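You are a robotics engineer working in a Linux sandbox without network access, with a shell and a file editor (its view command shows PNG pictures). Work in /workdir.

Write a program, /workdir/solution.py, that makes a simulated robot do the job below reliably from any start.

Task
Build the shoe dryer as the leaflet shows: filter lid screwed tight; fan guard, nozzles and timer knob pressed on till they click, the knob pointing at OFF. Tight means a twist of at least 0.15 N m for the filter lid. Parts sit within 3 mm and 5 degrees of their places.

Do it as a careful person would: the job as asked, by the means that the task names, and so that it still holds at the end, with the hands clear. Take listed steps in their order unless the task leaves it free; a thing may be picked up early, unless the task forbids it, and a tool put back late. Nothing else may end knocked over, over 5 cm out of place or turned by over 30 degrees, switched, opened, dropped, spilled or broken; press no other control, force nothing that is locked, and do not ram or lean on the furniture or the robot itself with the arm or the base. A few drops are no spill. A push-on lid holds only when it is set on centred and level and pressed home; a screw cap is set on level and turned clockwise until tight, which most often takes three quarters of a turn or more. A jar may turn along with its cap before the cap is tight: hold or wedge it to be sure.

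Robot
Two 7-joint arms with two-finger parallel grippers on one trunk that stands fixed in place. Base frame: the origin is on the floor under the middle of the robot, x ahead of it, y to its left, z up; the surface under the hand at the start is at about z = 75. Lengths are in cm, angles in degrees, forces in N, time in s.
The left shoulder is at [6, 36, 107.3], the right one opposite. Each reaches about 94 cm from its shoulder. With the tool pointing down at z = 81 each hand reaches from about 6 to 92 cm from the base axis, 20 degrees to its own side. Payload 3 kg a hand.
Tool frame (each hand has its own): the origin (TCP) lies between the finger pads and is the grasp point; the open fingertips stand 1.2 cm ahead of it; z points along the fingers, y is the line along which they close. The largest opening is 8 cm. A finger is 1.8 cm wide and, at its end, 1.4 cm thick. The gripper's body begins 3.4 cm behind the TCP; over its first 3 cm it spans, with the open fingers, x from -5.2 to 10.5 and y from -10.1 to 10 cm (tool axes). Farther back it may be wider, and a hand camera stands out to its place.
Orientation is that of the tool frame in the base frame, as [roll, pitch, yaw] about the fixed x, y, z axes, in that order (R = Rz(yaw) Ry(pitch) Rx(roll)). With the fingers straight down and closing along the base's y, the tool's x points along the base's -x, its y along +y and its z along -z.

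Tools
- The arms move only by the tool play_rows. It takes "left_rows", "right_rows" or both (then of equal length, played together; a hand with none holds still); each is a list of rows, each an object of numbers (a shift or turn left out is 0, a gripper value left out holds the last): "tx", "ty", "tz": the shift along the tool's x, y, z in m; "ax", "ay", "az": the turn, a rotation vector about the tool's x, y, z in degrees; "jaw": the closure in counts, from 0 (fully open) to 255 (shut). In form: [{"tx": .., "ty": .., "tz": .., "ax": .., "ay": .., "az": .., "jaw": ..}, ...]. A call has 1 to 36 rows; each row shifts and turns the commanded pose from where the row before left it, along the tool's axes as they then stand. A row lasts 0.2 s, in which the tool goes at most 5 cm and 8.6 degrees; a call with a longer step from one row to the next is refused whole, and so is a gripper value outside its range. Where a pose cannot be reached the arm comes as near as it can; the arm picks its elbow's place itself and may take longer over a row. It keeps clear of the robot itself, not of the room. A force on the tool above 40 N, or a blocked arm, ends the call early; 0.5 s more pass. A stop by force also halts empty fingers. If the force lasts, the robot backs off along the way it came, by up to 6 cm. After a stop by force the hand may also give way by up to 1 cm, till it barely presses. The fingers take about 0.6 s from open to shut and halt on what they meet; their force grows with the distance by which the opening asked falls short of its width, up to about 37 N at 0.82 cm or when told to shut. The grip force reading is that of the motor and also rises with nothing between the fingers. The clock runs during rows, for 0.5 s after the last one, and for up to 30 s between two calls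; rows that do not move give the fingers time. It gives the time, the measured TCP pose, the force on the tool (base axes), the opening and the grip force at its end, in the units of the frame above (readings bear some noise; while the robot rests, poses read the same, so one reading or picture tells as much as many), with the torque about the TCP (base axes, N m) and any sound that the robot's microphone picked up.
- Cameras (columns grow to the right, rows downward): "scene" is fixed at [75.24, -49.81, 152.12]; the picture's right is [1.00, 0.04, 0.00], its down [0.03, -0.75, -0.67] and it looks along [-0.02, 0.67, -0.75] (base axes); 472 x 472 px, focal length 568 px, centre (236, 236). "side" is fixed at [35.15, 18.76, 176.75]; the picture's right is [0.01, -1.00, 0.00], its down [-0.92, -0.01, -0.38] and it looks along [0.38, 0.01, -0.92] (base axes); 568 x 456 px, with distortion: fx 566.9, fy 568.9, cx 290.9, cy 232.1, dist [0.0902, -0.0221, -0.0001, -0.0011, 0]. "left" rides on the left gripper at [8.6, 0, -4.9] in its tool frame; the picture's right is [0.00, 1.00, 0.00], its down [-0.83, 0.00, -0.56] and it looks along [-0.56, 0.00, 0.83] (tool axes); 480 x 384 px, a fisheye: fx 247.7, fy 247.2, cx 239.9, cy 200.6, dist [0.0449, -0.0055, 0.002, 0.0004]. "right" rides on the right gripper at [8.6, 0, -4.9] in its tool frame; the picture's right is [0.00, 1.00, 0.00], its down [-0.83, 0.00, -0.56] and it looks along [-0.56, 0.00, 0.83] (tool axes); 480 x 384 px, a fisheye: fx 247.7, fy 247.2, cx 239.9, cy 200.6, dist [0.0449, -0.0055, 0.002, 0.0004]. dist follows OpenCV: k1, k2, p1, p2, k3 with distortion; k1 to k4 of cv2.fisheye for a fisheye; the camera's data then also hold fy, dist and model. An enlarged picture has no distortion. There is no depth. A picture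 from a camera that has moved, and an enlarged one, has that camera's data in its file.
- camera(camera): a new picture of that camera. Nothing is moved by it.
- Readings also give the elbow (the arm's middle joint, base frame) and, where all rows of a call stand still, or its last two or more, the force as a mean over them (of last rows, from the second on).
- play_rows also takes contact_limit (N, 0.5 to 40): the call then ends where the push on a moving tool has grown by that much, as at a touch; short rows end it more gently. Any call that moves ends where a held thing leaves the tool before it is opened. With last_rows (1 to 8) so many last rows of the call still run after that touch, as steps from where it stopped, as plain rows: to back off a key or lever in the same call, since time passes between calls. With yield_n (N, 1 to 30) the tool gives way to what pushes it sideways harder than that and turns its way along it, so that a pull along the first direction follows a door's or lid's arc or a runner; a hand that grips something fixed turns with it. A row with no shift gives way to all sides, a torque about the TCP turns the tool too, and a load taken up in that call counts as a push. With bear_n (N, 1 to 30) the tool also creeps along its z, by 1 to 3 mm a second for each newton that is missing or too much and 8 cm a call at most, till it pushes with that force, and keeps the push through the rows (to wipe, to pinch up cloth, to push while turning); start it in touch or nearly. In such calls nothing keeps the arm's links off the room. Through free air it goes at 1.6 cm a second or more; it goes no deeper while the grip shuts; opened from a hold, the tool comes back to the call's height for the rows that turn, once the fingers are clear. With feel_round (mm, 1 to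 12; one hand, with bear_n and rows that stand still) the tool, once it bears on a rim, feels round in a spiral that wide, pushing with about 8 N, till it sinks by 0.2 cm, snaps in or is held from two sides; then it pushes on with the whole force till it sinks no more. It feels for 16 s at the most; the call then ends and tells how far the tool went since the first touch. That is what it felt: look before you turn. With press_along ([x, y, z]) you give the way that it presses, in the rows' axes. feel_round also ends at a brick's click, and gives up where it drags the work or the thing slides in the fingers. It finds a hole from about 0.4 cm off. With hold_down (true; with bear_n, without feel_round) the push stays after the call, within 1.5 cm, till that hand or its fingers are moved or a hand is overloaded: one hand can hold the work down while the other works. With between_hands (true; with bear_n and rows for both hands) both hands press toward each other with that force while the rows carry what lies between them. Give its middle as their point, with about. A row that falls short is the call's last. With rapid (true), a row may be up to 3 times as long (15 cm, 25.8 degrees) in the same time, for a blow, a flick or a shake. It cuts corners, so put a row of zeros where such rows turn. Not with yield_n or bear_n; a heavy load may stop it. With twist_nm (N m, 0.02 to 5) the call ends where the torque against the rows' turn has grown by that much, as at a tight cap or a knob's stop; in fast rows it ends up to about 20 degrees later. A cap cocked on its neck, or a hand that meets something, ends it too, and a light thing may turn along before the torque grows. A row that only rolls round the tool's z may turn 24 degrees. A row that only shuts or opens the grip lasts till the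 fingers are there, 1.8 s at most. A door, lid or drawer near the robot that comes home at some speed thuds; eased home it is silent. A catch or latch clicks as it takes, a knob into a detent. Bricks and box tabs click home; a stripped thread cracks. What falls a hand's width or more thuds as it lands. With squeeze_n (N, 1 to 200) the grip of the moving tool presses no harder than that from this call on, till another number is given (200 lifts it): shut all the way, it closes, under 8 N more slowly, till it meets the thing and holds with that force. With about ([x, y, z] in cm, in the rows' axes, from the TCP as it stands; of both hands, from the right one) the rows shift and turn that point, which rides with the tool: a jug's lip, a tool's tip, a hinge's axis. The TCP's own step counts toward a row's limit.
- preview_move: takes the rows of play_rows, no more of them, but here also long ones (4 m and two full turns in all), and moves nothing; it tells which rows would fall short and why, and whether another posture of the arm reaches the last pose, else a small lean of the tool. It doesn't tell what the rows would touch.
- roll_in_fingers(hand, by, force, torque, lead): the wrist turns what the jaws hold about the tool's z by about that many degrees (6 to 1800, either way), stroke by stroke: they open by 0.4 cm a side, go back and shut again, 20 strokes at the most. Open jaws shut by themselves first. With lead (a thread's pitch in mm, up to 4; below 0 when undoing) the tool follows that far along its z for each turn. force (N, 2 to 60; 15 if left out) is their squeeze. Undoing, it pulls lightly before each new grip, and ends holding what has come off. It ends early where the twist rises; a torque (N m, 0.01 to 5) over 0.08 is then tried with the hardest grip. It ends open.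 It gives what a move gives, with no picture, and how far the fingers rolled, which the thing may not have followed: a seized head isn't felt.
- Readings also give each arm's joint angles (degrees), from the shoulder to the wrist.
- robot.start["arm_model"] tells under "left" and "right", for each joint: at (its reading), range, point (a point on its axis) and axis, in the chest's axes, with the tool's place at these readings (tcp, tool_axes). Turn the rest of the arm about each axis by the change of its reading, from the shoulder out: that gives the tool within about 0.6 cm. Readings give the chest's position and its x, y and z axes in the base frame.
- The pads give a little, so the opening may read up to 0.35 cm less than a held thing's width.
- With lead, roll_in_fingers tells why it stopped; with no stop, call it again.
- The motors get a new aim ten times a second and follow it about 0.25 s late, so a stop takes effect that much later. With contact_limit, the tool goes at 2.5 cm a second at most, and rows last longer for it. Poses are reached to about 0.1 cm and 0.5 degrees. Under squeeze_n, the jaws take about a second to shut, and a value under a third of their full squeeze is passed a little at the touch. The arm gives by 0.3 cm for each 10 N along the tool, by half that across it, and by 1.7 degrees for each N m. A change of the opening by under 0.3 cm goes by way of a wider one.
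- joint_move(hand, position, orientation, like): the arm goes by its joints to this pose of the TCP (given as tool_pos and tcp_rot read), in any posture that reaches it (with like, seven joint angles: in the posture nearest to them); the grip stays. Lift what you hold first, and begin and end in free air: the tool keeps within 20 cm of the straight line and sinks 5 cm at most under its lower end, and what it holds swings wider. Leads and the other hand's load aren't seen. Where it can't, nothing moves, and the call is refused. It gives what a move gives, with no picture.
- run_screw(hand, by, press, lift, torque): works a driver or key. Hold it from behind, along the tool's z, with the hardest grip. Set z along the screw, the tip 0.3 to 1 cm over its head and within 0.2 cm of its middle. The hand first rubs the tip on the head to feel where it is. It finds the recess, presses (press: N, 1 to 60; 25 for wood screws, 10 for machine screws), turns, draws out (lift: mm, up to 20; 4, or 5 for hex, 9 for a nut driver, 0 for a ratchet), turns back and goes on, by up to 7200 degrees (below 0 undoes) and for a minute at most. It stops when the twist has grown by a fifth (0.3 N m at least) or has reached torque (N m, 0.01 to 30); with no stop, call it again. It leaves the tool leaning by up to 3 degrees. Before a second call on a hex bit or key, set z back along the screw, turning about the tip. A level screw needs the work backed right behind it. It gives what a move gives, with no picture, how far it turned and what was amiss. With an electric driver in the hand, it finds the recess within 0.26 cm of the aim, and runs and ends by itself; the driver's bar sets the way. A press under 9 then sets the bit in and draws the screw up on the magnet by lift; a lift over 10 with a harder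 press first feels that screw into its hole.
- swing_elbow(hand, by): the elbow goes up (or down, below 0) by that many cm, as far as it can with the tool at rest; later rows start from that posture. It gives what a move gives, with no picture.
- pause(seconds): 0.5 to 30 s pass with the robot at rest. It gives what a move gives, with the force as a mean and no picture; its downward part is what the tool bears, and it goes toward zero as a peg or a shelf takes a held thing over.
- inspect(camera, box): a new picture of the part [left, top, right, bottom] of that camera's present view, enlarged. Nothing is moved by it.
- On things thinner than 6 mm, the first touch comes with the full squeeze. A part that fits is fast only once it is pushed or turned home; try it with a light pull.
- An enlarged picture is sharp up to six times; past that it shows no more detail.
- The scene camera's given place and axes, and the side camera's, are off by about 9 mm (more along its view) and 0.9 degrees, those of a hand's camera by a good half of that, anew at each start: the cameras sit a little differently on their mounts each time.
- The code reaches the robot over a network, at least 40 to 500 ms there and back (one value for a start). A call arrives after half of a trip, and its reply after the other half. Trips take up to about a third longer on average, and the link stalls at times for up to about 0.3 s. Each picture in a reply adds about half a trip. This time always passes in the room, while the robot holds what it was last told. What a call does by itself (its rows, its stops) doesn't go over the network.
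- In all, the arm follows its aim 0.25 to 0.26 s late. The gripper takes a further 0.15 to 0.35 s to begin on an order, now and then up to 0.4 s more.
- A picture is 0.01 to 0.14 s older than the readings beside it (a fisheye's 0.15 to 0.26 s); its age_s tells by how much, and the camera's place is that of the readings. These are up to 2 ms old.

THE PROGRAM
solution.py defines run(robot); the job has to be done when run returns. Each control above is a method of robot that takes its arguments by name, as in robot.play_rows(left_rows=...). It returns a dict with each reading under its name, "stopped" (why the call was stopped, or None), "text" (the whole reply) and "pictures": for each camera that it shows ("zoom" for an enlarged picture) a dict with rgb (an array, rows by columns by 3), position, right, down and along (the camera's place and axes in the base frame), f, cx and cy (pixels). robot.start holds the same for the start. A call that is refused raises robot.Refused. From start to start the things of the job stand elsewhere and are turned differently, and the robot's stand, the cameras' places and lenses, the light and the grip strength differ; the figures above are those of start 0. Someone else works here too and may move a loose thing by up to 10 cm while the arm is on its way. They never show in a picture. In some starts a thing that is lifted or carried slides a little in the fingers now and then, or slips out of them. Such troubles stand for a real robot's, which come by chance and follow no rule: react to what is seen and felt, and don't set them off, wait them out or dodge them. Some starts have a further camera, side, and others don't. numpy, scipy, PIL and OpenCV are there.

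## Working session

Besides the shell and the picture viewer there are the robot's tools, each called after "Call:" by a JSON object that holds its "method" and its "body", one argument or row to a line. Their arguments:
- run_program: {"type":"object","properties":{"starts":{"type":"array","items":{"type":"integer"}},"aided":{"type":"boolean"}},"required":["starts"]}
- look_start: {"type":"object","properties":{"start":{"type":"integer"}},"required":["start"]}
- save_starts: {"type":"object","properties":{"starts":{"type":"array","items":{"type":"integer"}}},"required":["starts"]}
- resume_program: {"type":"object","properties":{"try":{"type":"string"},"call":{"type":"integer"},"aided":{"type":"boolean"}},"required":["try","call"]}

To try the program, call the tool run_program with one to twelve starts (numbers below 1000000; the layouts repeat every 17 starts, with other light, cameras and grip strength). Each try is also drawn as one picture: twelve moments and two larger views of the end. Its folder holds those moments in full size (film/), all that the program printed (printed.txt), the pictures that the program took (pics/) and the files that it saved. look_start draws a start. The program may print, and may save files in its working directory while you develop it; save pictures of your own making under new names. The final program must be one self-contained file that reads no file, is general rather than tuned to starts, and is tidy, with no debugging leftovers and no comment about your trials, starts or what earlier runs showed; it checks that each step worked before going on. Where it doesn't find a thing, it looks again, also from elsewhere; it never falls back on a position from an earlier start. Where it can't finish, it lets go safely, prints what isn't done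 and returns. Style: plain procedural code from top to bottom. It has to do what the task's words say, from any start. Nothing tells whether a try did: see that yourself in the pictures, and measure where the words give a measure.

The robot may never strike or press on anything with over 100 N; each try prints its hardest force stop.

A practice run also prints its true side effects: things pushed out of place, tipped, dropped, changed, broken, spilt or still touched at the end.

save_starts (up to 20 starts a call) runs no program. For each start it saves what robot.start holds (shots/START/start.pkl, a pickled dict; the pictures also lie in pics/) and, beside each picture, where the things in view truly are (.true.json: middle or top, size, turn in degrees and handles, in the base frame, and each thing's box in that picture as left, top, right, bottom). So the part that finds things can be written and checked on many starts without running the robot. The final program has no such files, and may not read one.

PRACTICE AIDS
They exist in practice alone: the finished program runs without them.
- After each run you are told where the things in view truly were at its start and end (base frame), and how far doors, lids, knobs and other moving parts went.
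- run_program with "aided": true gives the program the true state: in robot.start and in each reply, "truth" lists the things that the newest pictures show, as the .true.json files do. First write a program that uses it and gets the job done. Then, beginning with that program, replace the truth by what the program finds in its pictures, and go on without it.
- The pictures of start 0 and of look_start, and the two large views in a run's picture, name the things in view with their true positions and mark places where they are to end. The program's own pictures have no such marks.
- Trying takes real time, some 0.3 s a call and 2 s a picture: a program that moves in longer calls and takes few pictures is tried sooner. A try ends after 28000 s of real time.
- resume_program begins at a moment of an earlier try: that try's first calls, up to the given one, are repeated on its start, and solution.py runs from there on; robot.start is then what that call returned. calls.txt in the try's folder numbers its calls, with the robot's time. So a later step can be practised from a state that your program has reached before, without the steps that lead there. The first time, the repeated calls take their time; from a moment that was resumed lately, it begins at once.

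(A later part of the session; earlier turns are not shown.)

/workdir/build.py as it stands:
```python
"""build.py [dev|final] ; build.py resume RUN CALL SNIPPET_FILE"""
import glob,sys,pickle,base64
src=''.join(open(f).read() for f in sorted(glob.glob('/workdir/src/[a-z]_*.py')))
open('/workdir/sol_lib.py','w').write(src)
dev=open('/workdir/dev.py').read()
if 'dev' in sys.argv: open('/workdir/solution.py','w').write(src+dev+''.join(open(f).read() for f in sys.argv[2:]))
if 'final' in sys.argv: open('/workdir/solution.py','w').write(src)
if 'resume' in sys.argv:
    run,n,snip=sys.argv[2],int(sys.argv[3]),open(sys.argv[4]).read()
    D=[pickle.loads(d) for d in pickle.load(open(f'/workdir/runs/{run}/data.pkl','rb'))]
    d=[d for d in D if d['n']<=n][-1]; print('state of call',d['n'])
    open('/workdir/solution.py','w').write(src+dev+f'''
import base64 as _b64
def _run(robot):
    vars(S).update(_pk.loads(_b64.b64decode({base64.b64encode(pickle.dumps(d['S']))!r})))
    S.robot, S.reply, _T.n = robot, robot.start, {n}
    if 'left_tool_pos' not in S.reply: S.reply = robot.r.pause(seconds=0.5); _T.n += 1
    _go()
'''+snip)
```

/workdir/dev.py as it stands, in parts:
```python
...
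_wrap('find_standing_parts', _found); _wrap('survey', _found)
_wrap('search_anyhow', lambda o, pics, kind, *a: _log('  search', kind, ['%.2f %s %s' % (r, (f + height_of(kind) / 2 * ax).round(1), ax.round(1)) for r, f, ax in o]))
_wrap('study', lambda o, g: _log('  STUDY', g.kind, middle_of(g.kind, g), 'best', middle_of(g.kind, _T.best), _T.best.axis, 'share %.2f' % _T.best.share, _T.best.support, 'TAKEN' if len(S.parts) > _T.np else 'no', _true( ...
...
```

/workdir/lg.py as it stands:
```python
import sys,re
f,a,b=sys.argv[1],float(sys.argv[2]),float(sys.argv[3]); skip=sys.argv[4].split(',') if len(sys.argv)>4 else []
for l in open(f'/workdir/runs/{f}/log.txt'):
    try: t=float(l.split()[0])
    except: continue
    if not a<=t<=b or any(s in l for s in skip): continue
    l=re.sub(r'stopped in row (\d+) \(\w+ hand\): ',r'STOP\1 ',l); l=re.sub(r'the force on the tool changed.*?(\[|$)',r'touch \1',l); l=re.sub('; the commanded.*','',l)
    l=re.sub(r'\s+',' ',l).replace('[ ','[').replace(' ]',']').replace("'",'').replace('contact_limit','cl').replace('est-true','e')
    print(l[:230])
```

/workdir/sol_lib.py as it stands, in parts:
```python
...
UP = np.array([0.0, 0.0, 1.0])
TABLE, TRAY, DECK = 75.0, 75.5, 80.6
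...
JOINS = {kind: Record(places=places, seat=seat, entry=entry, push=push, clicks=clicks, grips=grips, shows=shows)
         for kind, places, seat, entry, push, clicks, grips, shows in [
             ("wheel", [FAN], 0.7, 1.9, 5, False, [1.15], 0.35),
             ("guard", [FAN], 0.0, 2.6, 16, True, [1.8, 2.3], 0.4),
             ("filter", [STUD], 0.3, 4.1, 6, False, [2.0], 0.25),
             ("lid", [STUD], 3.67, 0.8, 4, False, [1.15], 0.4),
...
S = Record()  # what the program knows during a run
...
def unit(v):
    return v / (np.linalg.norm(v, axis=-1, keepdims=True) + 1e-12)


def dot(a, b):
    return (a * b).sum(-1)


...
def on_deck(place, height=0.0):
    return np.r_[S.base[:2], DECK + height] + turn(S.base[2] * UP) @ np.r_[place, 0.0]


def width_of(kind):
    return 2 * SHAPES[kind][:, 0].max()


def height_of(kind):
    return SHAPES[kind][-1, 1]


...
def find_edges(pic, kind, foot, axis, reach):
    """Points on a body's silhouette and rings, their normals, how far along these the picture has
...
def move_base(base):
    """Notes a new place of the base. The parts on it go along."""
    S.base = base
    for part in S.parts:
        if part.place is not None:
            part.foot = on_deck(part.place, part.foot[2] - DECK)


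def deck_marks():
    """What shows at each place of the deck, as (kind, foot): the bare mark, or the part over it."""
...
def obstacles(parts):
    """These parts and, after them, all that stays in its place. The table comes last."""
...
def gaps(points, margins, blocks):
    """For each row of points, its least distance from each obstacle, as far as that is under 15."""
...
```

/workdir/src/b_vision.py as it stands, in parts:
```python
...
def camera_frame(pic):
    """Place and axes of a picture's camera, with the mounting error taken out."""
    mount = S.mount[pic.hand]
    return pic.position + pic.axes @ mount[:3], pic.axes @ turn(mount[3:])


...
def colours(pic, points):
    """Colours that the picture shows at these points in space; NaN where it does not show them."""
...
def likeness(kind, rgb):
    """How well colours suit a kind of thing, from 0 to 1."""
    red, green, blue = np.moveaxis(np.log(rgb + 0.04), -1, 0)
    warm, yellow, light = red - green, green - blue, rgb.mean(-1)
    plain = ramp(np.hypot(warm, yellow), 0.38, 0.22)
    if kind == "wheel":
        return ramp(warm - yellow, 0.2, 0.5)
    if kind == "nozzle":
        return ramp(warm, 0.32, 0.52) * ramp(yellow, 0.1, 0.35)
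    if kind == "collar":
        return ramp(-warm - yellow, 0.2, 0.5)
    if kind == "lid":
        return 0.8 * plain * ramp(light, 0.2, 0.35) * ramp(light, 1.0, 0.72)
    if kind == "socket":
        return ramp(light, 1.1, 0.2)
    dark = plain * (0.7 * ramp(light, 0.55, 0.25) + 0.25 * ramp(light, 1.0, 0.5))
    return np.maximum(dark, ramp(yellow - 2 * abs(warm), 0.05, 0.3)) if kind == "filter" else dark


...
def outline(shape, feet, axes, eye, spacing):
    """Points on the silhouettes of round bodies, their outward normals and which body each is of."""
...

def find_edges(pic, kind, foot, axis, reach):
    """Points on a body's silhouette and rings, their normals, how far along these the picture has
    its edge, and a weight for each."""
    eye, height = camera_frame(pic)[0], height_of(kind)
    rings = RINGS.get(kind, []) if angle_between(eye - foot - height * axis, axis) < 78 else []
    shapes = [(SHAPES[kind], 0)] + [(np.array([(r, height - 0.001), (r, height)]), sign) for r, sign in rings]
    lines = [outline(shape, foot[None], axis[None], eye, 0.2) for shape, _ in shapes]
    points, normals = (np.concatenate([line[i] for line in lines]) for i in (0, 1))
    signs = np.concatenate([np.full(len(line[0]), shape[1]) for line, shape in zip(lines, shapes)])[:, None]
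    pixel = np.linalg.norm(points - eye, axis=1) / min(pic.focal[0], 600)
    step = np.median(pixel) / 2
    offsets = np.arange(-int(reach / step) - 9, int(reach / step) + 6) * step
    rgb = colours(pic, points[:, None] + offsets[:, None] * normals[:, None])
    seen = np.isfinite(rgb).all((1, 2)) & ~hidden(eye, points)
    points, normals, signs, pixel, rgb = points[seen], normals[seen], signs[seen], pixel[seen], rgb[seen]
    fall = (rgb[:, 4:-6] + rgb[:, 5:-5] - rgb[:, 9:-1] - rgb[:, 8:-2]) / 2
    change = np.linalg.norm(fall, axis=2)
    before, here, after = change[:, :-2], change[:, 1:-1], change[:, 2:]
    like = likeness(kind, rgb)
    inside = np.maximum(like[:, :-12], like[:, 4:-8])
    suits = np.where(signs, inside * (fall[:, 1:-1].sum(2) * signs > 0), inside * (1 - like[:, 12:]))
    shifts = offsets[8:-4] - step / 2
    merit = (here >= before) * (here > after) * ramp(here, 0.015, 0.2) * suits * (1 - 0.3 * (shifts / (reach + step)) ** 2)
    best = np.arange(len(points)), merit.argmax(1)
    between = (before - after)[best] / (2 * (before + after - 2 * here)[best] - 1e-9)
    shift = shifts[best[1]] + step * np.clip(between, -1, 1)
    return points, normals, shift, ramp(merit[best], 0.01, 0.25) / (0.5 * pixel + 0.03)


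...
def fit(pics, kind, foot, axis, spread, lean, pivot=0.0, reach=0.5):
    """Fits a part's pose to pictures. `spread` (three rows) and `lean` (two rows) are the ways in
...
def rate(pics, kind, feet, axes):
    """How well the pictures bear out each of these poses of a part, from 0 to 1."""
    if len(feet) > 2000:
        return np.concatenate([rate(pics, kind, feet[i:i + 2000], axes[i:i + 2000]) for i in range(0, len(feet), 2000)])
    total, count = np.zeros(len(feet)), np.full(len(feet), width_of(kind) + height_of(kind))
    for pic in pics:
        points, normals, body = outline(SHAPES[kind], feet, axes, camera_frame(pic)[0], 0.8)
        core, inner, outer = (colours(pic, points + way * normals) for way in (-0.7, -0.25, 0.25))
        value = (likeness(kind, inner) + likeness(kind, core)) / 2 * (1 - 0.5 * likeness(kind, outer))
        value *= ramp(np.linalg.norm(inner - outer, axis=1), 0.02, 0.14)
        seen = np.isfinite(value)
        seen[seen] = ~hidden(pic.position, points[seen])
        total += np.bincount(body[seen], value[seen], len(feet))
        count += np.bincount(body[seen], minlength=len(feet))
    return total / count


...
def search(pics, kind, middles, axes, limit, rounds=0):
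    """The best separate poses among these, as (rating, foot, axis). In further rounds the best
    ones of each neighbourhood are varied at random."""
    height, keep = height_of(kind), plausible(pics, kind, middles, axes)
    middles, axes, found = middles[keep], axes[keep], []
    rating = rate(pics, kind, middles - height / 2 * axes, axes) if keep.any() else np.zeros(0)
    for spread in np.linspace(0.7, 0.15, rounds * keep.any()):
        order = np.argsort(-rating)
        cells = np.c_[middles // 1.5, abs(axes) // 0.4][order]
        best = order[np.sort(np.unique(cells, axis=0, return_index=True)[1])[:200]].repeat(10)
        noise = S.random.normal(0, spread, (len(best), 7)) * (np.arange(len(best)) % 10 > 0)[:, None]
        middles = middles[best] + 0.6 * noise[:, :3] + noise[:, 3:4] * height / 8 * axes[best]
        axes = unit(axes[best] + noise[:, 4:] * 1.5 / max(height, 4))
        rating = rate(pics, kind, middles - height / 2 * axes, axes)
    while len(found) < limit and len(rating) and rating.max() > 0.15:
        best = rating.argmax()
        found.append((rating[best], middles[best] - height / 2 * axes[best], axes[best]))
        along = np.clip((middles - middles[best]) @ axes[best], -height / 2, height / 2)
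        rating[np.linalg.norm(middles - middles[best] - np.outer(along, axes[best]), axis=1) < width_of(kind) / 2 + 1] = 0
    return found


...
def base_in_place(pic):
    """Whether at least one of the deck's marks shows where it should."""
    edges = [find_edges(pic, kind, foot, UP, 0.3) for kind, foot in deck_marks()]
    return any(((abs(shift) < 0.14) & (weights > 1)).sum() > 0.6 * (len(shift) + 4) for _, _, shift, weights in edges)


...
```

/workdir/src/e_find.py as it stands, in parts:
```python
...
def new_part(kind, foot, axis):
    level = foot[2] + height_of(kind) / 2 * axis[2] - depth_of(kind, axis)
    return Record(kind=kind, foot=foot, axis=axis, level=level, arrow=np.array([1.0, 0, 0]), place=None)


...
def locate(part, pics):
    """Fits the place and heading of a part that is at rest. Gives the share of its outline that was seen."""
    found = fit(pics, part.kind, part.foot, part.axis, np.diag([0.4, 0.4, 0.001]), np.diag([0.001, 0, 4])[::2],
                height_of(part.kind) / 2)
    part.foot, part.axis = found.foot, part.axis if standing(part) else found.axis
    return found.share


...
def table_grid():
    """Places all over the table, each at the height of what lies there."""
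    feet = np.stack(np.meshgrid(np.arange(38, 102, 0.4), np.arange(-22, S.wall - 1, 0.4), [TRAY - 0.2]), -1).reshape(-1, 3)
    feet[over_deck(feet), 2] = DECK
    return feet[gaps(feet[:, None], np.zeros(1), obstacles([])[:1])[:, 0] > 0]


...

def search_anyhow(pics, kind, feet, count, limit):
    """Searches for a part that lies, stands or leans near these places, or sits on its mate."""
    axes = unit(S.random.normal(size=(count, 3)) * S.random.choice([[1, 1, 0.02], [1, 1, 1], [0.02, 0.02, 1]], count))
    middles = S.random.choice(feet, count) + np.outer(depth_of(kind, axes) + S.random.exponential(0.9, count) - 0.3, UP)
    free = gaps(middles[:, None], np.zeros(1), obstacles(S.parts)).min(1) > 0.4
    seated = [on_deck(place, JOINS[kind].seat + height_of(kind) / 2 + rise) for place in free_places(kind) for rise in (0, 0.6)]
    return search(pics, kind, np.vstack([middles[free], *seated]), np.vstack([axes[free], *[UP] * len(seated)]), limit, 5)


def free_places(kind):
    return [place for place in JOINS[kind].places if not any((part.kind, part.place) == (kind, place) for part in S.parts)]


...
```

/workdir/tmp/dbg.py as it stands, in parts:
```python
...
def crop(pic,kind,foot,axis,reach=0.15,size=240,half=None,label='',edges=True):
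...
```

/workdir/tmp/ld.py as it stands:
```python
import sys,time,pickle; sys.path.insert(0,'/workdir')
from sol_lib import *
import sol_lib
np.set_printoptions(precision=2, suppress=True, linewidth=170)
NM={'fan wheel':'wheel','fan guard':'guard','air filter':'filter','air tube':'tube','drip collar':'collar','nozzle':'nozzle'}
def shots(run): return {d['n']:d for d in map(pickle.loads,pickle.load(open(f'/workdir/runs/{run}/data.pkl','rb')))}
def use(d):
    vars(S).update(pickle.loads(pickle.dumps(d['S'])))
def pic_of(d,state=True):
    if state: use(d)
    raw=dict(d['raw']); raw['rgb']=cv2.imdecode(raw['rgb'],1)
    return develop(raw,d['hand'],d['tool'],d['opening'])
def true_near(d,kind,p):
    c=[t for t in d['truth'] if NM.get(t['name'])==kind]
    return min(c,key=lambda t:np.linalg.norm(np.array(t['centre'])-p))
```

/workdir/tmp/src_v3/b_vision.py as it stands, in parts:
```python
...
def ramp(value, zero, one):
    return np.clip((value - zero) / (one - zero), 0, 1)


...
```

View /workdir/tmp/a.png

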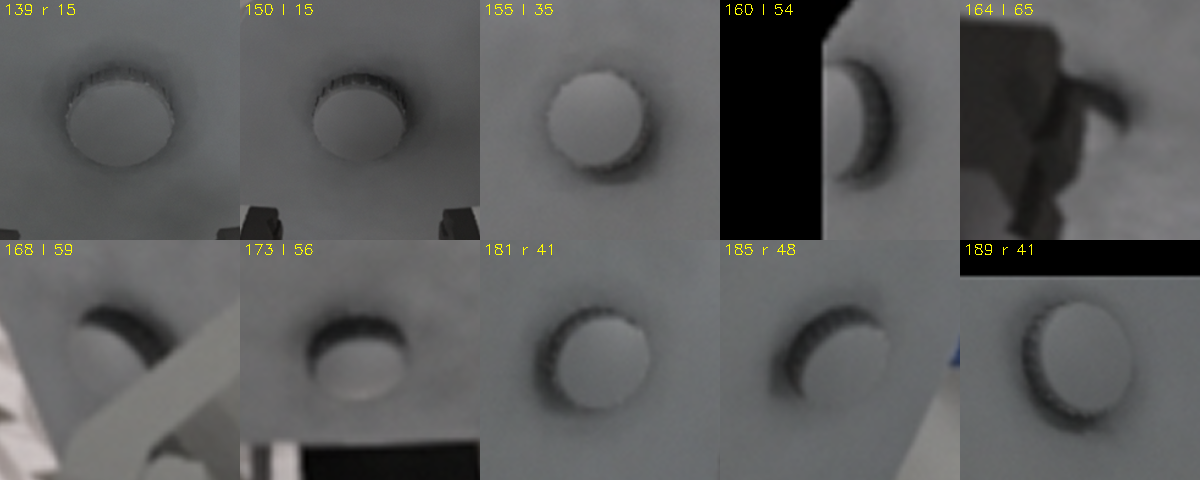

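```bash
cd /workdir; for r in 015_start49 015_start5 015_start47 015_start54; do echo == $r; python3 lg.py $r 0 2000 'steered,travelled,  play,swin' | grep -B3 -A7 MISHAP | cut -c1-210; done; grep -h "fit lid" runs/01[1-5]*/log.txt | grep " 75\. *\]" | cut -c1-110
```

```text
== 015_start49
 634.6 #382 PLAN collar left at [77.91 57.58 76.33] spin -132 tilt -24 roll 0 open 6.9 cost 4.2 to (-5.8, 12.2) [66.3 32.94 92.6] [0] 
 644.6 #387 fit collar [77.75 57.43 75.5] moved [-0.16 -0.15 0.] turned 0.0 share 0.81 e [-0.05 0.03 0.03] tilt est 0.0 true 0 
 662.8 #398 hold collar changed [0.05 0. -0.11] turned 0.0 share 0.80 e [0.02 -0.02 0.13] tilt est 0.3 true 0 
 662.8 #398 MISHAP the base seems to have moved 
 673.5 #404 hold collar changed [-0. 0. 0.01] turned 0.0 share 0.90 e [-0.04 0.02 0.06] tilt est 0.1 true 0 
 673.5 #404 place [45.15 41.93 76.61] spin -24 tilt -24 axis [0. -0. 1.] cost 0.0 goal [45. 42. 75.] 
 678.7 #407 let go [44.87 42.04 75.1] clicked False 
 682.5 #411 fit collar [44.95 41.99 75.] moved [0.08 -0.05 0.] turned 0.0 share 0.97 e [0.05 -0.01 0.03] tilt est 0.0 true 0 
 738.4 #436 base [74.32 22.14 11.22] share 0.48 
 788.4 #474 FOUND base [74.32 22.14 11.22] leaflet [92.1 18.1 0.] wall 64.9 [no 70.3 48.0 75.5, no 66.3 -3.5 75.5, no 69.9 57.2 75.5, no 66.9 -12.6 75.5, co 44.9 42.0 75.0] missing [] 
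 788.4 #474 PLAN collar left at [44.95 41.99 75.83] spin -18 tilt -18 roll 0 open 6.9 cost 0.3 to (-5.8, 12.2) [66.26 32.98 92.6] [0] 
--
 822.2 #499 fit collar [66.22 33.04 83.04] moved [-0.04 0.06 -0.01] turned 0.0 share 0.37 e [0.02 0.04 -0.04] tilt est 0.0 true 0 
 822.2 #499 PLAN nozzle left at [66.86 -12.63 78.19] spin -54 tilt 12 roll 0 open 5.2 cost 0.1 to (5.8, -12.2) [82.38 11.31 94.2] [0] 
 830.8 #505 fit nozzle [66.84 -12.74 75.5] moved [-0.02 -0.1 0.] turned 0.0 share 0.95 e [0.04 -0.04 -0.01] tilt est 0.0 true 0 
 846.0 #513 MISHAP the nozzle slipped out 
 895.4 #552 search nozzle [0.85 [73.3 2.7 76.6] [0.9 0.4 -0.2], 0.66 [70.2 48. 78.4] [-0. 0.2 -1.], 0.64 [69.9 56.8 78.] [0.1 0.5 0.9], 0.50 [66.6 -3.2 78.4] [-0.5 -0.7 -0.4]] 
 922.4 #562 search nozzle [0.78 [73.2 2.6 77.1] [0.8 0.4 -0.4]] 
 922.4 #562 STUDY nozzle [73.29 2.72 76.6] best [73.16 2.74 77.] [0.92 0.38 -0.05] share 0.95 168 TAKEN e [0.06 0.04 0.1] tilt est 93.1 true 95 
 922.4 #562 FOUND base [74.32 22.14 11.22] leaflet [92.1 18.1 0.] wall 64.9 [no 70.3 48.0 75.5, no 66.3 -3.5 75.5, no 69.9 57.2 75.5, no 70.7 1.7 77.1[0.92 0.38 -0.05]] missing [] 
 922.4 #562 PLAN nozzle left at [66.33 -3.47 78.19] spin -66 tilt 12 roll 0 open 5.2 cost 0.2 to (5.8, -12.2) [82.38 11.31 94.2] [0] 
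 943.0 #573 fit nozzle [66.23 -3.54 75.5] moved [-0.1 -0.07 0.] turned 0.0 share 0.86 e [0.03 -0.04 -0.01] tilt est 0.0 true 0 
 956.5 #581 hold nozzle changed [-0.01 -0. -0.04] turned 0.0 share 0.97 e [0.05 -0.01 0.03] tilt est 0.3 true 1 
--
1050.3 #648 fit nozzle [70.98 8.94 94.18] moved [-0.03 -0.11 -0.02] turned 0.0 share 0.75 e [0.08 -0.06 -0.03] tilt est 0.0 true 1 
1050.3 #648 PLAN nozzle right at [73.16 2.74 77.] [0.92 0.38 -0.05] spin -80 tilt -48 roll 0 open 7.9 cost 5.0 to None [51. 15. 75.] [90] LOOSE 
1066.9 #656 fit nozzle [70.71 1.73 77.15] moved [0.03 0.02 -0.] turned 0.1 share 0.84 e [0.09 0.05 0.1] tilt est 93.1 true 95 
1090.2 #669 MISHAP the right arm did not get there: STOP4 the held thing left the tool 
1096.9 #674 hold nozzle changed [0. 0. 0.] turned 0.0 share 0.44 e [0.18 0.79 0.54] tilt est 89.8 true 92 
1096.9 #674 place [51.15 14.82 77.24] spin 24 tilt -1 axis [-0.5 0.87 -0.] cost 0.0 goal [51. 15. 75.] 
1102.2 #677 let go [52.3 12.63 77.56] clicked False 
1106.0 #681 fit nozzle [52.09 12.73 76.94] moved [-0.21 0.1 -0.] turned 1.1 share 0.17 e [-0.91 2.89 0.04] tilt est 90.0 true 90 
1106.0 #681 MISHAP the nozzle is not where it should be 
1158.3 #721 search nozzle [0.70 [51.8 12.3 76.9] [-0.5 0.9 0.], 0.35 [52.6 11.4 79.8] [0.1 -0.5 0.8]] 
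1182.8 #729 search nozzle [0.73 [51.7 12.2 76.6] [-0.5 0.8 0.], 0.47 [51.4 12.5 80.1] [-0.3 0.4 0.8]] 
1182.8 #729 STUDY nozzle [51.76 12.3 76.91] best [51.71 12.26 77.] [-0.52 0.85 -0.] share 0.83 124 TAKEN e [0.01 0.06 0.1] tilt est 90.1 true 90 
1182.8 #729 FOUND base [74.32 22.14 11.22] leaflet [92.1 18.1 0.] wall 64.9 [no 53.1 10.0 77.0[-0.52 0.85 -0.]] missing [] 
1182.8 #729 PLAN nozzle left at [51.71 12.26 77.] [-0.52 0.85 -0.] spin -59 tilt 4 roll 0 open 5.2 cost 0.8 to None [51. 15. 75.] [0. 8. 16. 24.] 
1193.2 #734 fit nozzle [53.07 9.96 77.01] moved [-0.03 -0. -0.] turned 0.2 share 0.94 e [-0.02 0.06 0.1] tilt est 90.1 true 90 
1206.2 #742 hold nozzle changed [0.11 -0. -0.06] turned 0.0 share 0.70 e [-0.01 -0.09 0.13] tilt est 24.0 true 24 
== 015_start5
 88.6 #61 fit wheel [82.72 23.71 81.35] moved [-0.03 -0.06 0.05] turned 0.0 share 0.67 e [-0.08 0.01 0.05] tilt est 0.0 true 0 
 88.6 #61 PLAN guard left at [62.83 57.13 76.9] spin 60 tilt 6 roll 0 open 7.1 cost 1.7 to (5.2, 0.0) [82.75 23.77 80.6] [0] 
 94.3 #66 fit guard [62.84 57.11 75.5] moved [0. -0.02 -0.] turned 0.0 share 0.92 e [0.04 0.01 -0.] tilt est 0.0 true 0 
 106.5 #73 MISHAP the guard slipped out 
 157.2 #113 search guard [0.70 [63.6 55.2 77.2] [0. 0. 1.], 0.35 [87. 58.7 79.8] [0.3 -1. -0.], 0.32 [84.8 53.7 80.3] [-1. 0. -0.1]] 
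 198.0 #127 search guard [0.73 [63.6 55.2 77.] [-0. 0. 1.]] 
 198.0 #127 STUDY guard [63.55 55.18 77.19] best [63.57 55.26 76.83] [0. 0. 1.] share 0.93 318 TAKEN e [-0.03 0.06 -0.07] tilt est 0.3 true 0 
 198.0 #127 FOUND base [77.55 23.69 0.89] leaflet [93.48 8.21 2.] wall 64.9 [co 70.2 -3.2 75.5, no 69.5 47.7 75.5, co 77.5 47.6 75.5, no 62.1 -3.6 75.5, co 77.8 56.8 75.5, no 69.7 57.0 75.5, no 62.4 -12.7 75.5,
 198.0 #127 PLAN guard left at [63.57 55.26 76.83] spin 72 tilt 6 roll 0 open 7.1 cost 1.5 to (5.2, 0.0) [82.75 23.77 80.6] [0] 
 210.6 #133 fit guard [63.59 55.3 75.43] moved [0.02 0.03 0.] turned 0.0 share 0.92 e [-0.01 0.1 -0.07] tilt est 0.0 true 0 
 226.0 #143 hold guard changed [-0.01 -0. -0.08] turned 0.0 share 0.98 e [0.06 -0.04 -0.04] tilt est 0.2 true 1 
--
 657.6 #398 PLAN collar left at [77.49 47.61 76.33] spin 66 tilt -18 roll 0 open 6.9 cost 2.0 to (-5.8, -12.2) [71.94 11.4 92.6] [0] 
 665.3 #403 fit collar [77.44 47.5 75.5] moved [-0.05 -0.11 0.] turned 0.0 share 0.95 e [-0.06 -0. 0.03] tilt est 0.0 true 0 
 680.4 #413 hold collar changed [0.02 -0. -0.06] turned 0.0 share 0.88 e [-0.01 0.01 0.05] tilt est 0.4 true 0 
 680.4 #413 MISHAP the base seems to have moved 
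 693.5 #420 hold collar changed [-0.01 0. 0.04] turned 0.0 share 0.95 e [0.05 -0.06 0.03] tilt est 0.0 true 0 
 693.5 #420 place [54.07 29.95 76.63] spin -36 tilt -18 axis [0. -0. 1.] cost 0.0 goal [54. 30. 75.] 
 698.6 #423 let go [54.06 30.03 75.02] clicked False 
 702.5 #427 fit collar [54.04 30.15 75.] moved [-0.02 0.12 0.] turned 0.0 share 0.97 e [0.04 0.05 0.03] tilt est 0.0 true 0 
 722.4 #439 base [77.49 23.71 1.] share 0.53 
 770.3 #478 FOUND base [77.49 23.71 1.] leaflet [93.48 8.21 2.] wall 64.9 [no 69.5 47.7 75.5, co 54.0 30.1 75.0, no 62.1 -3.6 75.5, co 77.8 56.8 75.5, no 69.7 57.0 75.5, no 62.4 -12.7 75.5] missing [] 
 770.3 #478 PLAN collar left at [54.04 30.15 75.83] spin -0 tilt -12 roll 0 open 6.9 cost 0.1 to (-5.8, -12.2) [71.91 11.41 92.6] [0] 
== 015_start47
 144.6 #96 fit guard [75.12 22.85 80.54] moved [0.06 -0.05 -0.06] turned 0.0 share 0.84 e [0.02 -0.05 -0.06] tilt est 0.0 true 0 
 144.6 #96 PLAN filter left at [57.66 -2.92 77.] spin 12 tilt -0 roll 0 open 5.6 cost 0.1 to (-5.0, 4.0) [65.06 27.37 80.9] [0] 
 151.2 #101 fit filter [57.61 -2.94 75.5] moved [-0.05 -0.02 0.] turned 0.0 share 0.95 e [-0.09 -0.04 -0.] tilt est 0.0 true 0 
 163.4 #106 MISHAP the filter slipped out 
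 218.8 #145 search filter [0.61 [57.6 -2. 77.3] [-0.1 0.1 -1.], 0.56 [65.2 27.3 80.3] [-0.7 0.1 -0.7], 0.46 [74.7 23. 82.6] [-0.2 0.8 -0.5]] 
 252.3 #153 search filter [0.67 [57.6 -2. 77.] [0. -0. 1.]] 
 252.3 #153 STUDY filter [57.64 -2.02 77.31] best [57.67 -2.16 76.98] [0.03 -0.03 -1.] share 0.88 148 TAKEN e [-0.03 -0.06 -0.02] tilt est 177.7 true 0 
 252.3 #153 FOUND base [69.87 23.14 -2.67] leaflet [91.5 13.38 -4.] wall 65.2 [no 64.5 -2.3 75.5, no 65.4 -11.4 75.5, no 64.5 48.5 75.5, co 72.5 48.3 75.5, co 72.6 -1.5 75.5, co 73.4 -10.7 75.5, no 64.9 57.8 75
 252.3 #153 PLAN filter left at [57.67 -2.16 76.98] spin -162 tilt -6 roll 0 open 5.6 cost 0.4 to (-5.0, 4.0) [65.06 27.37 80.9] [0] 
 273.3 #161 fit filter [57.72 -2.1 75.48] moved [0.05 0.06 0.] turned 0.0 share 0.99 e [0.02 0. -0.02] tilt est 0.0 true 0 
 293.1 #172 hold filter changed [0.01 -0. -0.1] turned 0.0 share 0.89 e [-0.11 0.02 0.1] tilt est 0.4 true 0 
== 015_start54
 139.2 #83 FOUND base [69.97 21.73 2.42] leaflet [94.01 32.52 -12.] wall 65.2 [co 71.4 -3.1 75.5, no 63.4 -4.1 75.5, no 64.4 -13.2 75.5, no 66.7 48.1 75.5, co 74.7 47.9 75.5, co 72.5 -12.3 75.5, wh 59.9 48.4 75
 139.2 #83 PLAN wheel left at [59.87 48.41 76.2] spin 36 tilt -0 roll 0 open 5.7 cost 0.8 to (5.2, 0.0) [75.17 21.95 81.3] [0] 
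 146.9 #87 fit wheel [59.87 48.37 75.5] moved [0. -0.03 -0.] turned 0.0 share 0.74 e [0.07 0.07 0.] tilt est 0.0 true 0 
 162.0 #95 MISHAP the wheel slipped out 
 214.0 #134 search wheel [0.86 [70.8 20.4 81.4] [-0.1 -0.1 1.]] 
 251.8 #148 search wheel [0.83 [70.9 20.3 80.3] [0. 0. -1.], 0.47 [70.6 20.7 84.3] [-0.6 0.2 0.7]] 
 251.8 #148 STUDY wheel [70.77 20.37 81.44] best [70.76 20.33 81.35] [0. 0.02 1.] share 0.83 138 TAKEN e [0.06 0.03 0.05] tilt est 1.0 true 0 
 251.8 #148 FOUND base [69.97 21.73 2.42] leaflet [94.01 32.52 -12.] wall 65.2 [co 71.4 -3.1 75.5, no 63.4 -4.1 75.5, no 64.4 -13.2 75.5, no 66.7 48.1 75.5, co 74.7 47.9 75.5, co 72.5 -12.3 75.5, no 67.1 57.3 7
 251.8 #148 PLAN wheel left at [70.76 20.33 81.35] spin -12 tilt -0 roll 0 open 5.7 cost 0.2 to (5.2, 0.0) [75.17 21.95 81.3] [0] 
 258.5 #152 fit wheel [70.79 20.37 80.65] moved [0.03 0.03 -0.] turned 0.0 share 0.78 e [0.09 0.07 0.05] tilt est 0.0 true 0 
 271.8 #161 hold wheel changed [-0. -0. 0.02] turned 0.0 share 0.72 e [0.08 -0.05 0.08] tilt est 0.0 true 0 
 206.7 #136   fit lid [ 47.79 -12.56  75.  ] moved [-0.27 -0.54  0.  ] turned 0.0 share 0.50 
 211.6 #139   fit lid [ 48.07 -12.01  75.  ] moved [ 0.28  0.55 -0.  ] turned 0.0 share 0.92 
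 316.4 #205   fit lid [ 57.2  -12.01  75.  ] moved [ 0.08 -0.08  0.  ] turned 0.0 share 0.78 
 334.0 #216   fit lid [ 57.14 -11.98  75.  ] moved [-0.06  0.04  0.  ] turned 0.0 share 0.88 
 253.9 #178   fit lid [ 50.85 -11.97  75.  ] moved [-0.08  0.01 -0.  ] turned 0.0 share 0.66 
 257.3 #181   fit lid [ 51.23 -12.33  75.  ] moved [ 0.38 -0.36  0.  ] turned 0.0 share 0.45 
 217.0 #140   fit lid [ 51.   -11.95  75.  ] moved [0.01 0.05 0.  ] turned 0.0 share 0.87 
 231.9 #150   fit lid [ 51.01 -11.93  75.  ] moved [0.01 0.03 0.  ] turned 0.0 share 0.85 
 210.4 #137   fit lid [ 47.71 -12.59  75.  ] moved [-0.29 -0.58  0.  ] turned 0.0 share 0.51 
 214.7 #140   fit lid [ 48.25 -12.49  75.  ] moved [0.54 0.1  0.  ] turned 0.0 share 0.60 
 209.8 #137   fit lid [ 45.07 -11.95  75.  ] moved [-0.   -0.01  0.  ] turned 0.0 share 0.88 
 225.7 #148   fit lid [ 45.06 -11.96  75.  ] moved [-0.01 -0.01  0.  ] turned 0.0 share 0.85 
 206.5 #139   fit lid [45.04  9.04 75.  ] moved [-0.01 -0.04  0.  ] turned 0.0 share 0.92 
 222.3 #150   fit lid [45.38  8.69 75.  ] moved [ 0.34 -0.36  0.  ] turned 0.0 share 0.40 
 399.5 #245   fit lid [45. 12. 75.] moved [-0.01  0.03  0.  ] turned 0.0 share 0.77 
 414.1 #255   fit lid [45.47 11.76 75.  ] moved [ 0.46 -0.23  0.  ] turned 0.0 share 0.52 
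```

```bash
cd /workdir; export OMP_NUM_THREADS=1; cat > tmp/w5.py <<'EOF'
from ld import *
import re
rng=np.random.default_rng(0)
def stat(pic):
    edges = [find_edges(pic, kind, foot, UP, 0.3) for kind, foot in deck_marks()]
    return [(int(((abs(shift) < 0.14) & (weights > 1)).sum()),len(shift)) for _, _, shift, weights in edges]
best=lambda st:max(a/(b+4) for a,b in st)
F=[]
for run in sys.argv[1:]:
    D=shots(run); o=[]
    for n in sorted(D):
        d=D[n]
        if d['S']['held'] is None or d['raw'].get('dist') is None or not over_deck_ok(d): continue
        pic=pic_of(d); st=stat(pic); k=S.held.part.kind
        if best(st)<0.7: print(run,n,k,st,'%.2f'%best(st))
        b=S.base.copy()
        for _ in range(3):
            a=rng.uniform(0,6.3); move_base(b+np.r_[np.array([np.cos(a),np.sin(a)])*rng.uniform(1,8),0]); F.append(best(stat(pic)))
print(np.percentile(F,[50,80,90,95,99,100]))
EOF
sed -i 's/^F=\[\]/F=[]\ndef over_deck_ok(d):\n    use(d); return over_deck(d["tool"][0])/' tmp/w5.py; cd tmp; python3 w5.py 014_start42 015_start47 015_start49 015_start5 015_start54
```

```text
015_start49 398 collar [(22, 201), (22, 74), (8, 26), (15, 52), (48, 77), (76, 220)] 0.59
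015_start49 491 collar [(35, 201), (36, 81), (7, 16), (12, 69), (56, 116), (110, 220)] 0.49
015_start49 581 nozzle [(139, 201), (0, 0), (154, 221), (0, 30), (76, 112), (0, 0)] 0.68
015_start5 413 collar [(42, 201), (29, 48), (13, 85), (6, 15), (115, 220), (74, 161)] 0.56
[0.23 0.34 0.4  0.47 0.55 0.58]
```

```bash
cd /workdir; export OMP_NUM_THREADS=1; cp -r src tmp/src_v4; python3 - <<'EOF'
def sub(f,a,b):
    s=open(f).read(); assert s.count(a)==1,(f,a,s.count(a)); open(f,'w').write(s.replace(a,b))
sub('src/b_vision.py','''def find_edges(pic, kind, foot, axis, reach):
''','''def rim_line(kind, feet, axes, eye, spacing):
    """Like the outline, but of the edge between a part's upper end and its wall in front."""
    radius, height = width_of(kind) / 2 - 0.07, height_of(kind)
    axes, middles = axes * np.where(axes[:, 2:] < 0, -1, 1), feet + height / 2 * axes
    points, normals, body = outline(np.array([(radius, -0.001), (radius, 0)]), middles + height / 2 * axes, axes, eye, spacing)
    front = dot(unit(eye - points), unit(points - (middles + height / 2 * axes)[body])) > 0.2
    return points[front], normals[front], body[front]


def find_edges(pic, kind, foot, axis, reach):
''')
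sub('src/b_vision.py','''    points, normals = (np.concatenate([line[i] for line in lines]) for i in (0, 1))
''','''    if kind == "lid":
        shapes, lines = shapes + [(None, 1)], lines + [rim_line(kind, foot[None], axis[None], eye, 0.15)]
    points, normals = (np.concatenate([line[i] for line in lines]) for i in (0, 1))
''')
sub('src/b_vision.py','''        value *= ramp(np.linalg.norm(inner - outer, axis=1), 0.02, 0.14)
''','''        value *= ramp(np.linalg.norm(inner - outer, axis=1), 0.02, 0.14)
        if kind == "lid":
            rim, outward, owner = rim_line(kind, feet, axes, camera_frame(pic)[0], 0.4)
            core, inner, outer = (colours(pic, rim + way * outward) for way in (-1.2, -0.25, 0.25))
            step = likeness(kind, core) * ramp((np.minimum(inner, core) - outer).mean(1), 0.01, 0.1)
            points, body, value = np.vstack([points, rim]), np.r_[body, owner], np.r_[value, step]
''')
sub('src/b_vision.py','''        rating = rate(pics, kind, middles - height / 2 * axes, axes)
    while''','''        rating = rate(pics, kind, middles - height / 2 * axes, axes) * in_free_space(kind, middles)
    while''')
sub('src/b_vision.py','''> 0.6 * (len(shift) + 4)''','''> 0.45 * (len(shift) + 4)''')
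sub('src/e_find.py','''[:1])[:, 0] > 0]''','''[:1])[:, 0] > 3]''')
sub('src/e_find.py','''def search_anyhow(pics''','''def in_free_space(kind, middles):
    """Whether a part may have its middle here: clear of all things, or over a place that is meant for it."""
    over_place = [np.linalg.norm((middles - on_deck(place))[:, :2], axis=1) < 0.8 for place in free_places(kind)]
    clear = gaps(middles[:, None], np.zeros(1), obstacles(S.parts)).min(1) > 0.4
    return clear | np.any(over_place, 0) & (middles[:, 2] > DECK + JOINS[kind].seat)


def search_anyhow(pics''')
sub('src/e_find.py','''    free = gaps(middles[:, None], np.zeros(1), obstacles(S.parts)).min(1) > 0.4
''','''    free = in_free_space(kind, middles)
''')
EOF
python3 build.py dev; cat > tmp/w6.py <<'EOF'
from ld import *
import re
from dbg import crop
tiles=[]
# lid on the table: single picture fits from perturbed starts
rng=np.random.default_rng(0)
for run,n,P in [('015_start45',139,(45.04,9.04)),('015_start45',150,(45.04,9.04)),('015_start45',155,(45.04,9.04)),('015_start45',181,(45.04,9.04)),('015_start45',189,(45.04,9.04))]+[(r,int(l.split()[1][1:]),tuple(map(float,re.findall(r'\[([^]]*)\]',l)[0].split()[:2]))) for r in ['011_start%d'%i for i in (40,41,42,43,44,45,46,47,49,50,53,54)]+['014_start42','015_start5'] for l in open(f'/workdir/runs/{r}/log.txt') if 'fit lid' in l and re.search(r' 75\. *\] moved',l)]:
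    D=shots(run); 
    if n not in D: continue
    d=D[n]; d['S'].setdefault('held',None); pic=pic_of(d); o=[]
    for k in range(5):
        p=new_part('lid',np.r_[P+rng.normal(0,0.2,2),75.],UP); sh=locate(p,[pic]); o.append(np.r_[p.foot[:2],sh])
    o=np.array(o); print(run,n,o.mean(0),'spread',np.ptp(o,axis=0),'rate %.2f'%rate([pic],'lid',p.foot[None],UP[None])[0])
    tiles.append(crop(pic,'lid',p.foot,UP,label=f'{run[4:]} {n}',size=200))
while len(tiles)%6: tiles.append(0*tiles[0])
cv2.imwrite('a.png',np.vstack([np.hstack(tiles[i:i+6]) for i in range(0,len(tiles),6)]))
EOF
cd tmp; python3 w6.py
```

```text
015_start45 139 [44.85  8.92  0.55] spread [0.   0.   0.01] rate 0.48
015_start45 150 [44.97  9.07  0.66] spread [0.2  0.22 0.28] rate 0.40
015_start45 155 [44.93  8.74  0.6 ] spread [0.04 0.47 0.22] rate 0.26
015_start45 181 [45.05  9.04  0.62] spread [0.02 0.04 0.11] rate 0.39
015_start45 189 [45.02  8.95  0.73] spread [0.01 0.   0.01] rate 0.45
011_start41 136 [ 47.94 -12.29   0.6 ] spread [0.26 0.48 0.29] rate 0.27
011_start41 139 [ 48.12 -12.04   0.95] spread [0.   0.   0.02] rate 0.46
011_start42 205 [ 56.97 -12.01   0.57] spread [0.   0.02 0.03] rate 0.48
011_start42 216 [ 56.97 -11.84   0.57] spread [0.   0.01 0.02] rate 0.47
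011_start45 178 [ 50.71 -12.02   0.55] spread [0.   0.   0.02] rate 0.43
011_start45 181 [ 50.73 -12.06   0.62] spread [0.26 0.13 0.37] rate 0.47
011_start46 140 [ 50.84 -12.09   0.52] spread [0.   0.   0.03] rate 0.44
011_start46 150 [ 50.82 -11.83   0.57] spread [0.   0.   0.02] rate 0.45
011_start54 137 [ 47.9  -12.09   0.76] spread [0.22 0.05 0.23] rate 0.30
011_start54 140 [ 47.75 -11.95   0.59] spread [0.02 0.07 0.03] rate 0.38
014_start42 137 [ 44.9  -12.06   0.55] spread [0.   0.   0.02] rate 0.47
014_start42 148 [ 44.88 -11.92   0.59] spread [0.07 0.24 0.06] rate 0.37
```

View /workdir/tmp/a.png

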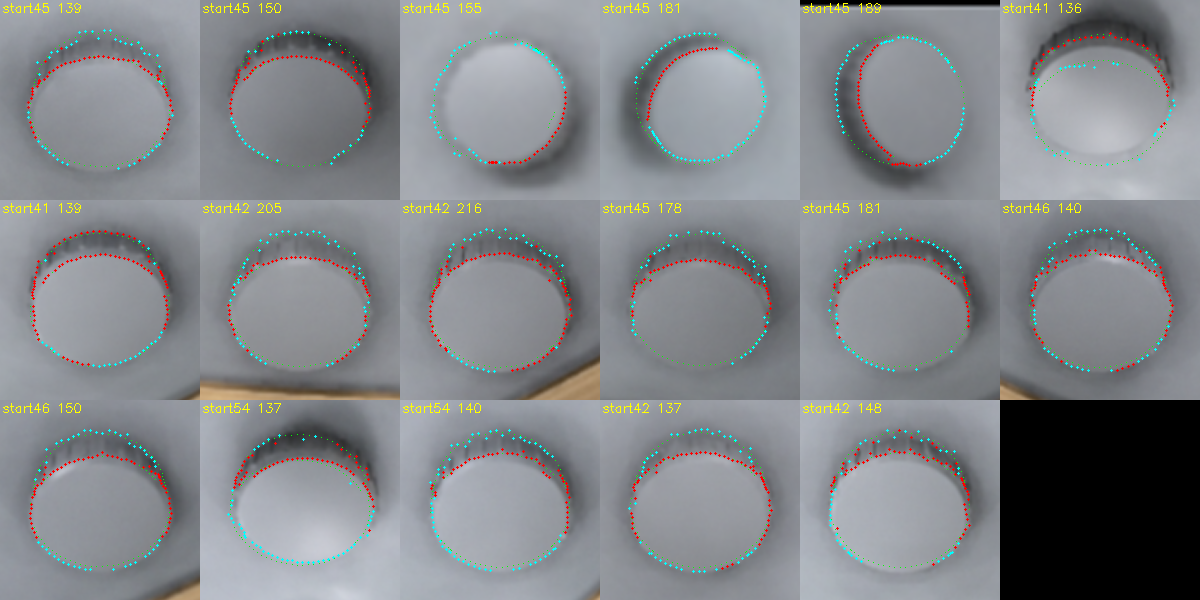

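```bash
cd /workdir; export OMP_NUM_THREADS=1; python3 - <<'EOF'
def sub(f,a,b):
    s=open(f).read(); assert s.count(a)==1,(f,a,s.count(a)); open(f,'w').write(s.replace(a,b))
sub('src/b_vision.py','''    radius, height = width_of(kind) / 2 - 0.07, height_of(kind)
    axes, middles = axes * np.where(axes[:, 2:] < 0, -1, 1), feet + height / 2 * axes
    points, normals, body = outline(np.array([(radius, -0.001), (radius, 0)]), middles + height / 2 * axes, axes, eye, spacing)
    front = dot(unit(eye - points), unit(points - (middles + height / 2 * axes)[body])) > 0.2
''','''    radius, height, upward = width_of(kind) / 2, height_of(kind), axes * np.where(axes[:, 2:] < 0, -1, 1)
    ends = feet + height / 2 * axes + (height / 2 - 0.16) * upward
    points, normals, body = outline(np.array([(radius, -0.001), (radius, 0)]), ends, upward, eye, spacing)
    front = dot(unit(eye - points), unit(points - ends[body])) > 0.2
''')
sub('src/e_find.py','''    found = fit(pics, part.kind, part.foot, part.axis, np.diag([0.4, 0.4, 0.001]), np.diag([0.001, 0, 4])[::2],
                height_of(part.kind) / 2)
''','''    ways = np.diag([0.4, 0.4, 0.001]), np.diag([0.001, 0, 4])[::2], height_of(part.kind) / 2
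    feet = part.foot + 0.6 * np.array([(0, 0, 0), (1, 0, 0), (-1, 0, 0), (0, 1, 0), (0, -1, 0)])
    found = max((fit(pics, part.kind, foot, part.axis, *ways) for foot in feet), key=lambda found: found.support)
''')
EOF
python3 build.py dev; cd tmp; python3 w6.py; cat > w7.py <<'EOF'
from ld import *
# stray search on recorded surveys: run kind first_call truth
run,kind,P=sys.argv[1],sys.argv[2],np.array(eval(sys.argv[3])); D=shots(run); ns=sorted(D)
for first in map(int,sys.argv[4:]):
    i=ns.index(first); pics=[pic_of(D[n]) for n in ns[i:i+8]]
    S.parts=[p for p in S.parts if p.kind!=kind or p.place or np.linalg.norm(p.foot-P)<30 and kind in('tube','collar','nozzle')]; t=time.time()
    o=search_anyhow(pics,kind,table_grid(),250000,6)
    print(first,'true %.2f'%rate(pics,kind,P[None],UP[None])[0],['%.2f %s %s' % (r, (f + height_of(kind) / 2 * ax).round(1), ax.round(1)) for r, f, ax in o],round(time.time()-t))
EOF
python3 - <<'EOF'
from ld import *
print(sorted(shots('015_start45'))[20:70])
EOF
```

```text
015_start45 139 [44.99  9.01  0.88] spread [0.   0.   0.01] rate 0.46
015_start45 150 [44.98  9.11  0.76] spread [0.01 0.01 0.01] rate 0.40
015_start45 155 [44.92  8.64  0.67] spread [0.01 0.02 0.01] rate 0.25
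015_start45 181 [44.93  9.12  0.4 ] spread [0.08 0.16 0.03] rate 0.34
015_start45 189 [44.95  9.11  0.45] spread [0.01 0.   0.  ] rate 0.44
011_start41 136 [ 47.95 -12.26   0.65] spread [0.01 0.   0.02] rate 0.37
011_start41 139 [ 48.07 -12.     0.84] spread [0.23 0.16 0.26] rate 0.43
011_start42 205 [ 57.12 -11.99   0.84] spread [0.   0.01 0.03] rate 0.46
011_start42 216 [ 57.09 -11.93   0.86] spread [0.   0.   0.01] rate 0.47
011_start45 178 [ 50.88 -12.01   0.76] spread [0. 0. 0.] rate 0.41
011_start45 181 [ 50.83 -12.03   0.88] spread [0.01 0.03 0.04] rate 0.48
011_start46 140 [ 50.96 -12.     0.85] spread [0. 0. 0.] rate 0.45
011_start46 150 [ 50.96 -11.9    0.84] spread [0.   0.01 0.01] rate 0.46
011_start54 137 [ 47.86 -12.25   0.6 ] spread [0.   0.   0.01] rate 0.33
011_start54 140 [ 47.89 -11.99   0.84] spread [0.   0.   0.04] rate 0.37
014_start42 137 [ 45.02 -11.98   0.85] spread [0.   0.   0.01] rate 0.44
014_start42 148 [ 45.02 -11.92   0.9 ] spread [0.   0.   0.01] rate 0.40
[155, 160, 164, 168, 173, 181, 185, 189, 197, 200, 206, 211, 215, 219, 224, 232, 236, 240, 249, 252, 259, 264, 268, 272, 277, 285, 288, 292, 296, 300, 303, 311, 316, 320, 324, 328, 331, 336, 340, 344, 349, 357, 361, 365, 369, 372, 376, 384, 389, 393]
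```

```bash
cd /workdir/tmp; export OMP_NUM_THREADS=1; python3 w7.py 015_start45 lid '[45.0,9.05,75]' 155 206 259
```

```text
155 true 0.42 ['0.43 [45.1  8.8 75.9] [ 0.2 -0.1 -1. ]', '0.36 [ 88.  -16.5  78.1] [-0.4 -0.9 -0.2]', '0.36 [89.7 22.5 78.3] [ 1.  -0.2 -0.1]', '0.31 [87.9 23.7 81.6] [0.6 0.1 0.8]', '0.30 [65.9 63.3 75.7] [ 0.1 -0.6 -0.8]', '0.28 [ 60.4 -22.3  78.9] [ 0.1  0.7 -0.7]'] 151
206 true 0.42 ['0.45 [45.   9.2 76.3] [ 0.   0.1 -1. ]', '0.38 [89.7 22.9 78.3] [ 1. -0. -0.]', '0.38 [38.6 57.4 84.3] [-0.9  0.2 -0.4]', '0.34 [89.4 10.9 78. ] [ 1. -0. -0.]', '0.34 [ 88.3 -16.8  77.8] [-0.2 -1.  -0.2]', '0.31 [64.2 63.  76. ] [ 0.1 -0.6 -0.8]'] 133
259 true 0.42 ['0.44 [45.3  8.8 76.1] [-0.2  0.1  1. ]', '0.36 [ 88.  -16.1  78.3] [-0.3 -0.9 -0.2]', '0.30 [68.1 63.2 75.8] [0.  0.5 0.8]', '0.30 [87.8 24.1 82. ] [-1.   0.  -0.2]', '0.29 [87.  60.9 81. ] [-1.   0.   0.1]', '0.29 [72.  63.1 75.8] [ 0.1 -0.6 -0.8]'] 146
```

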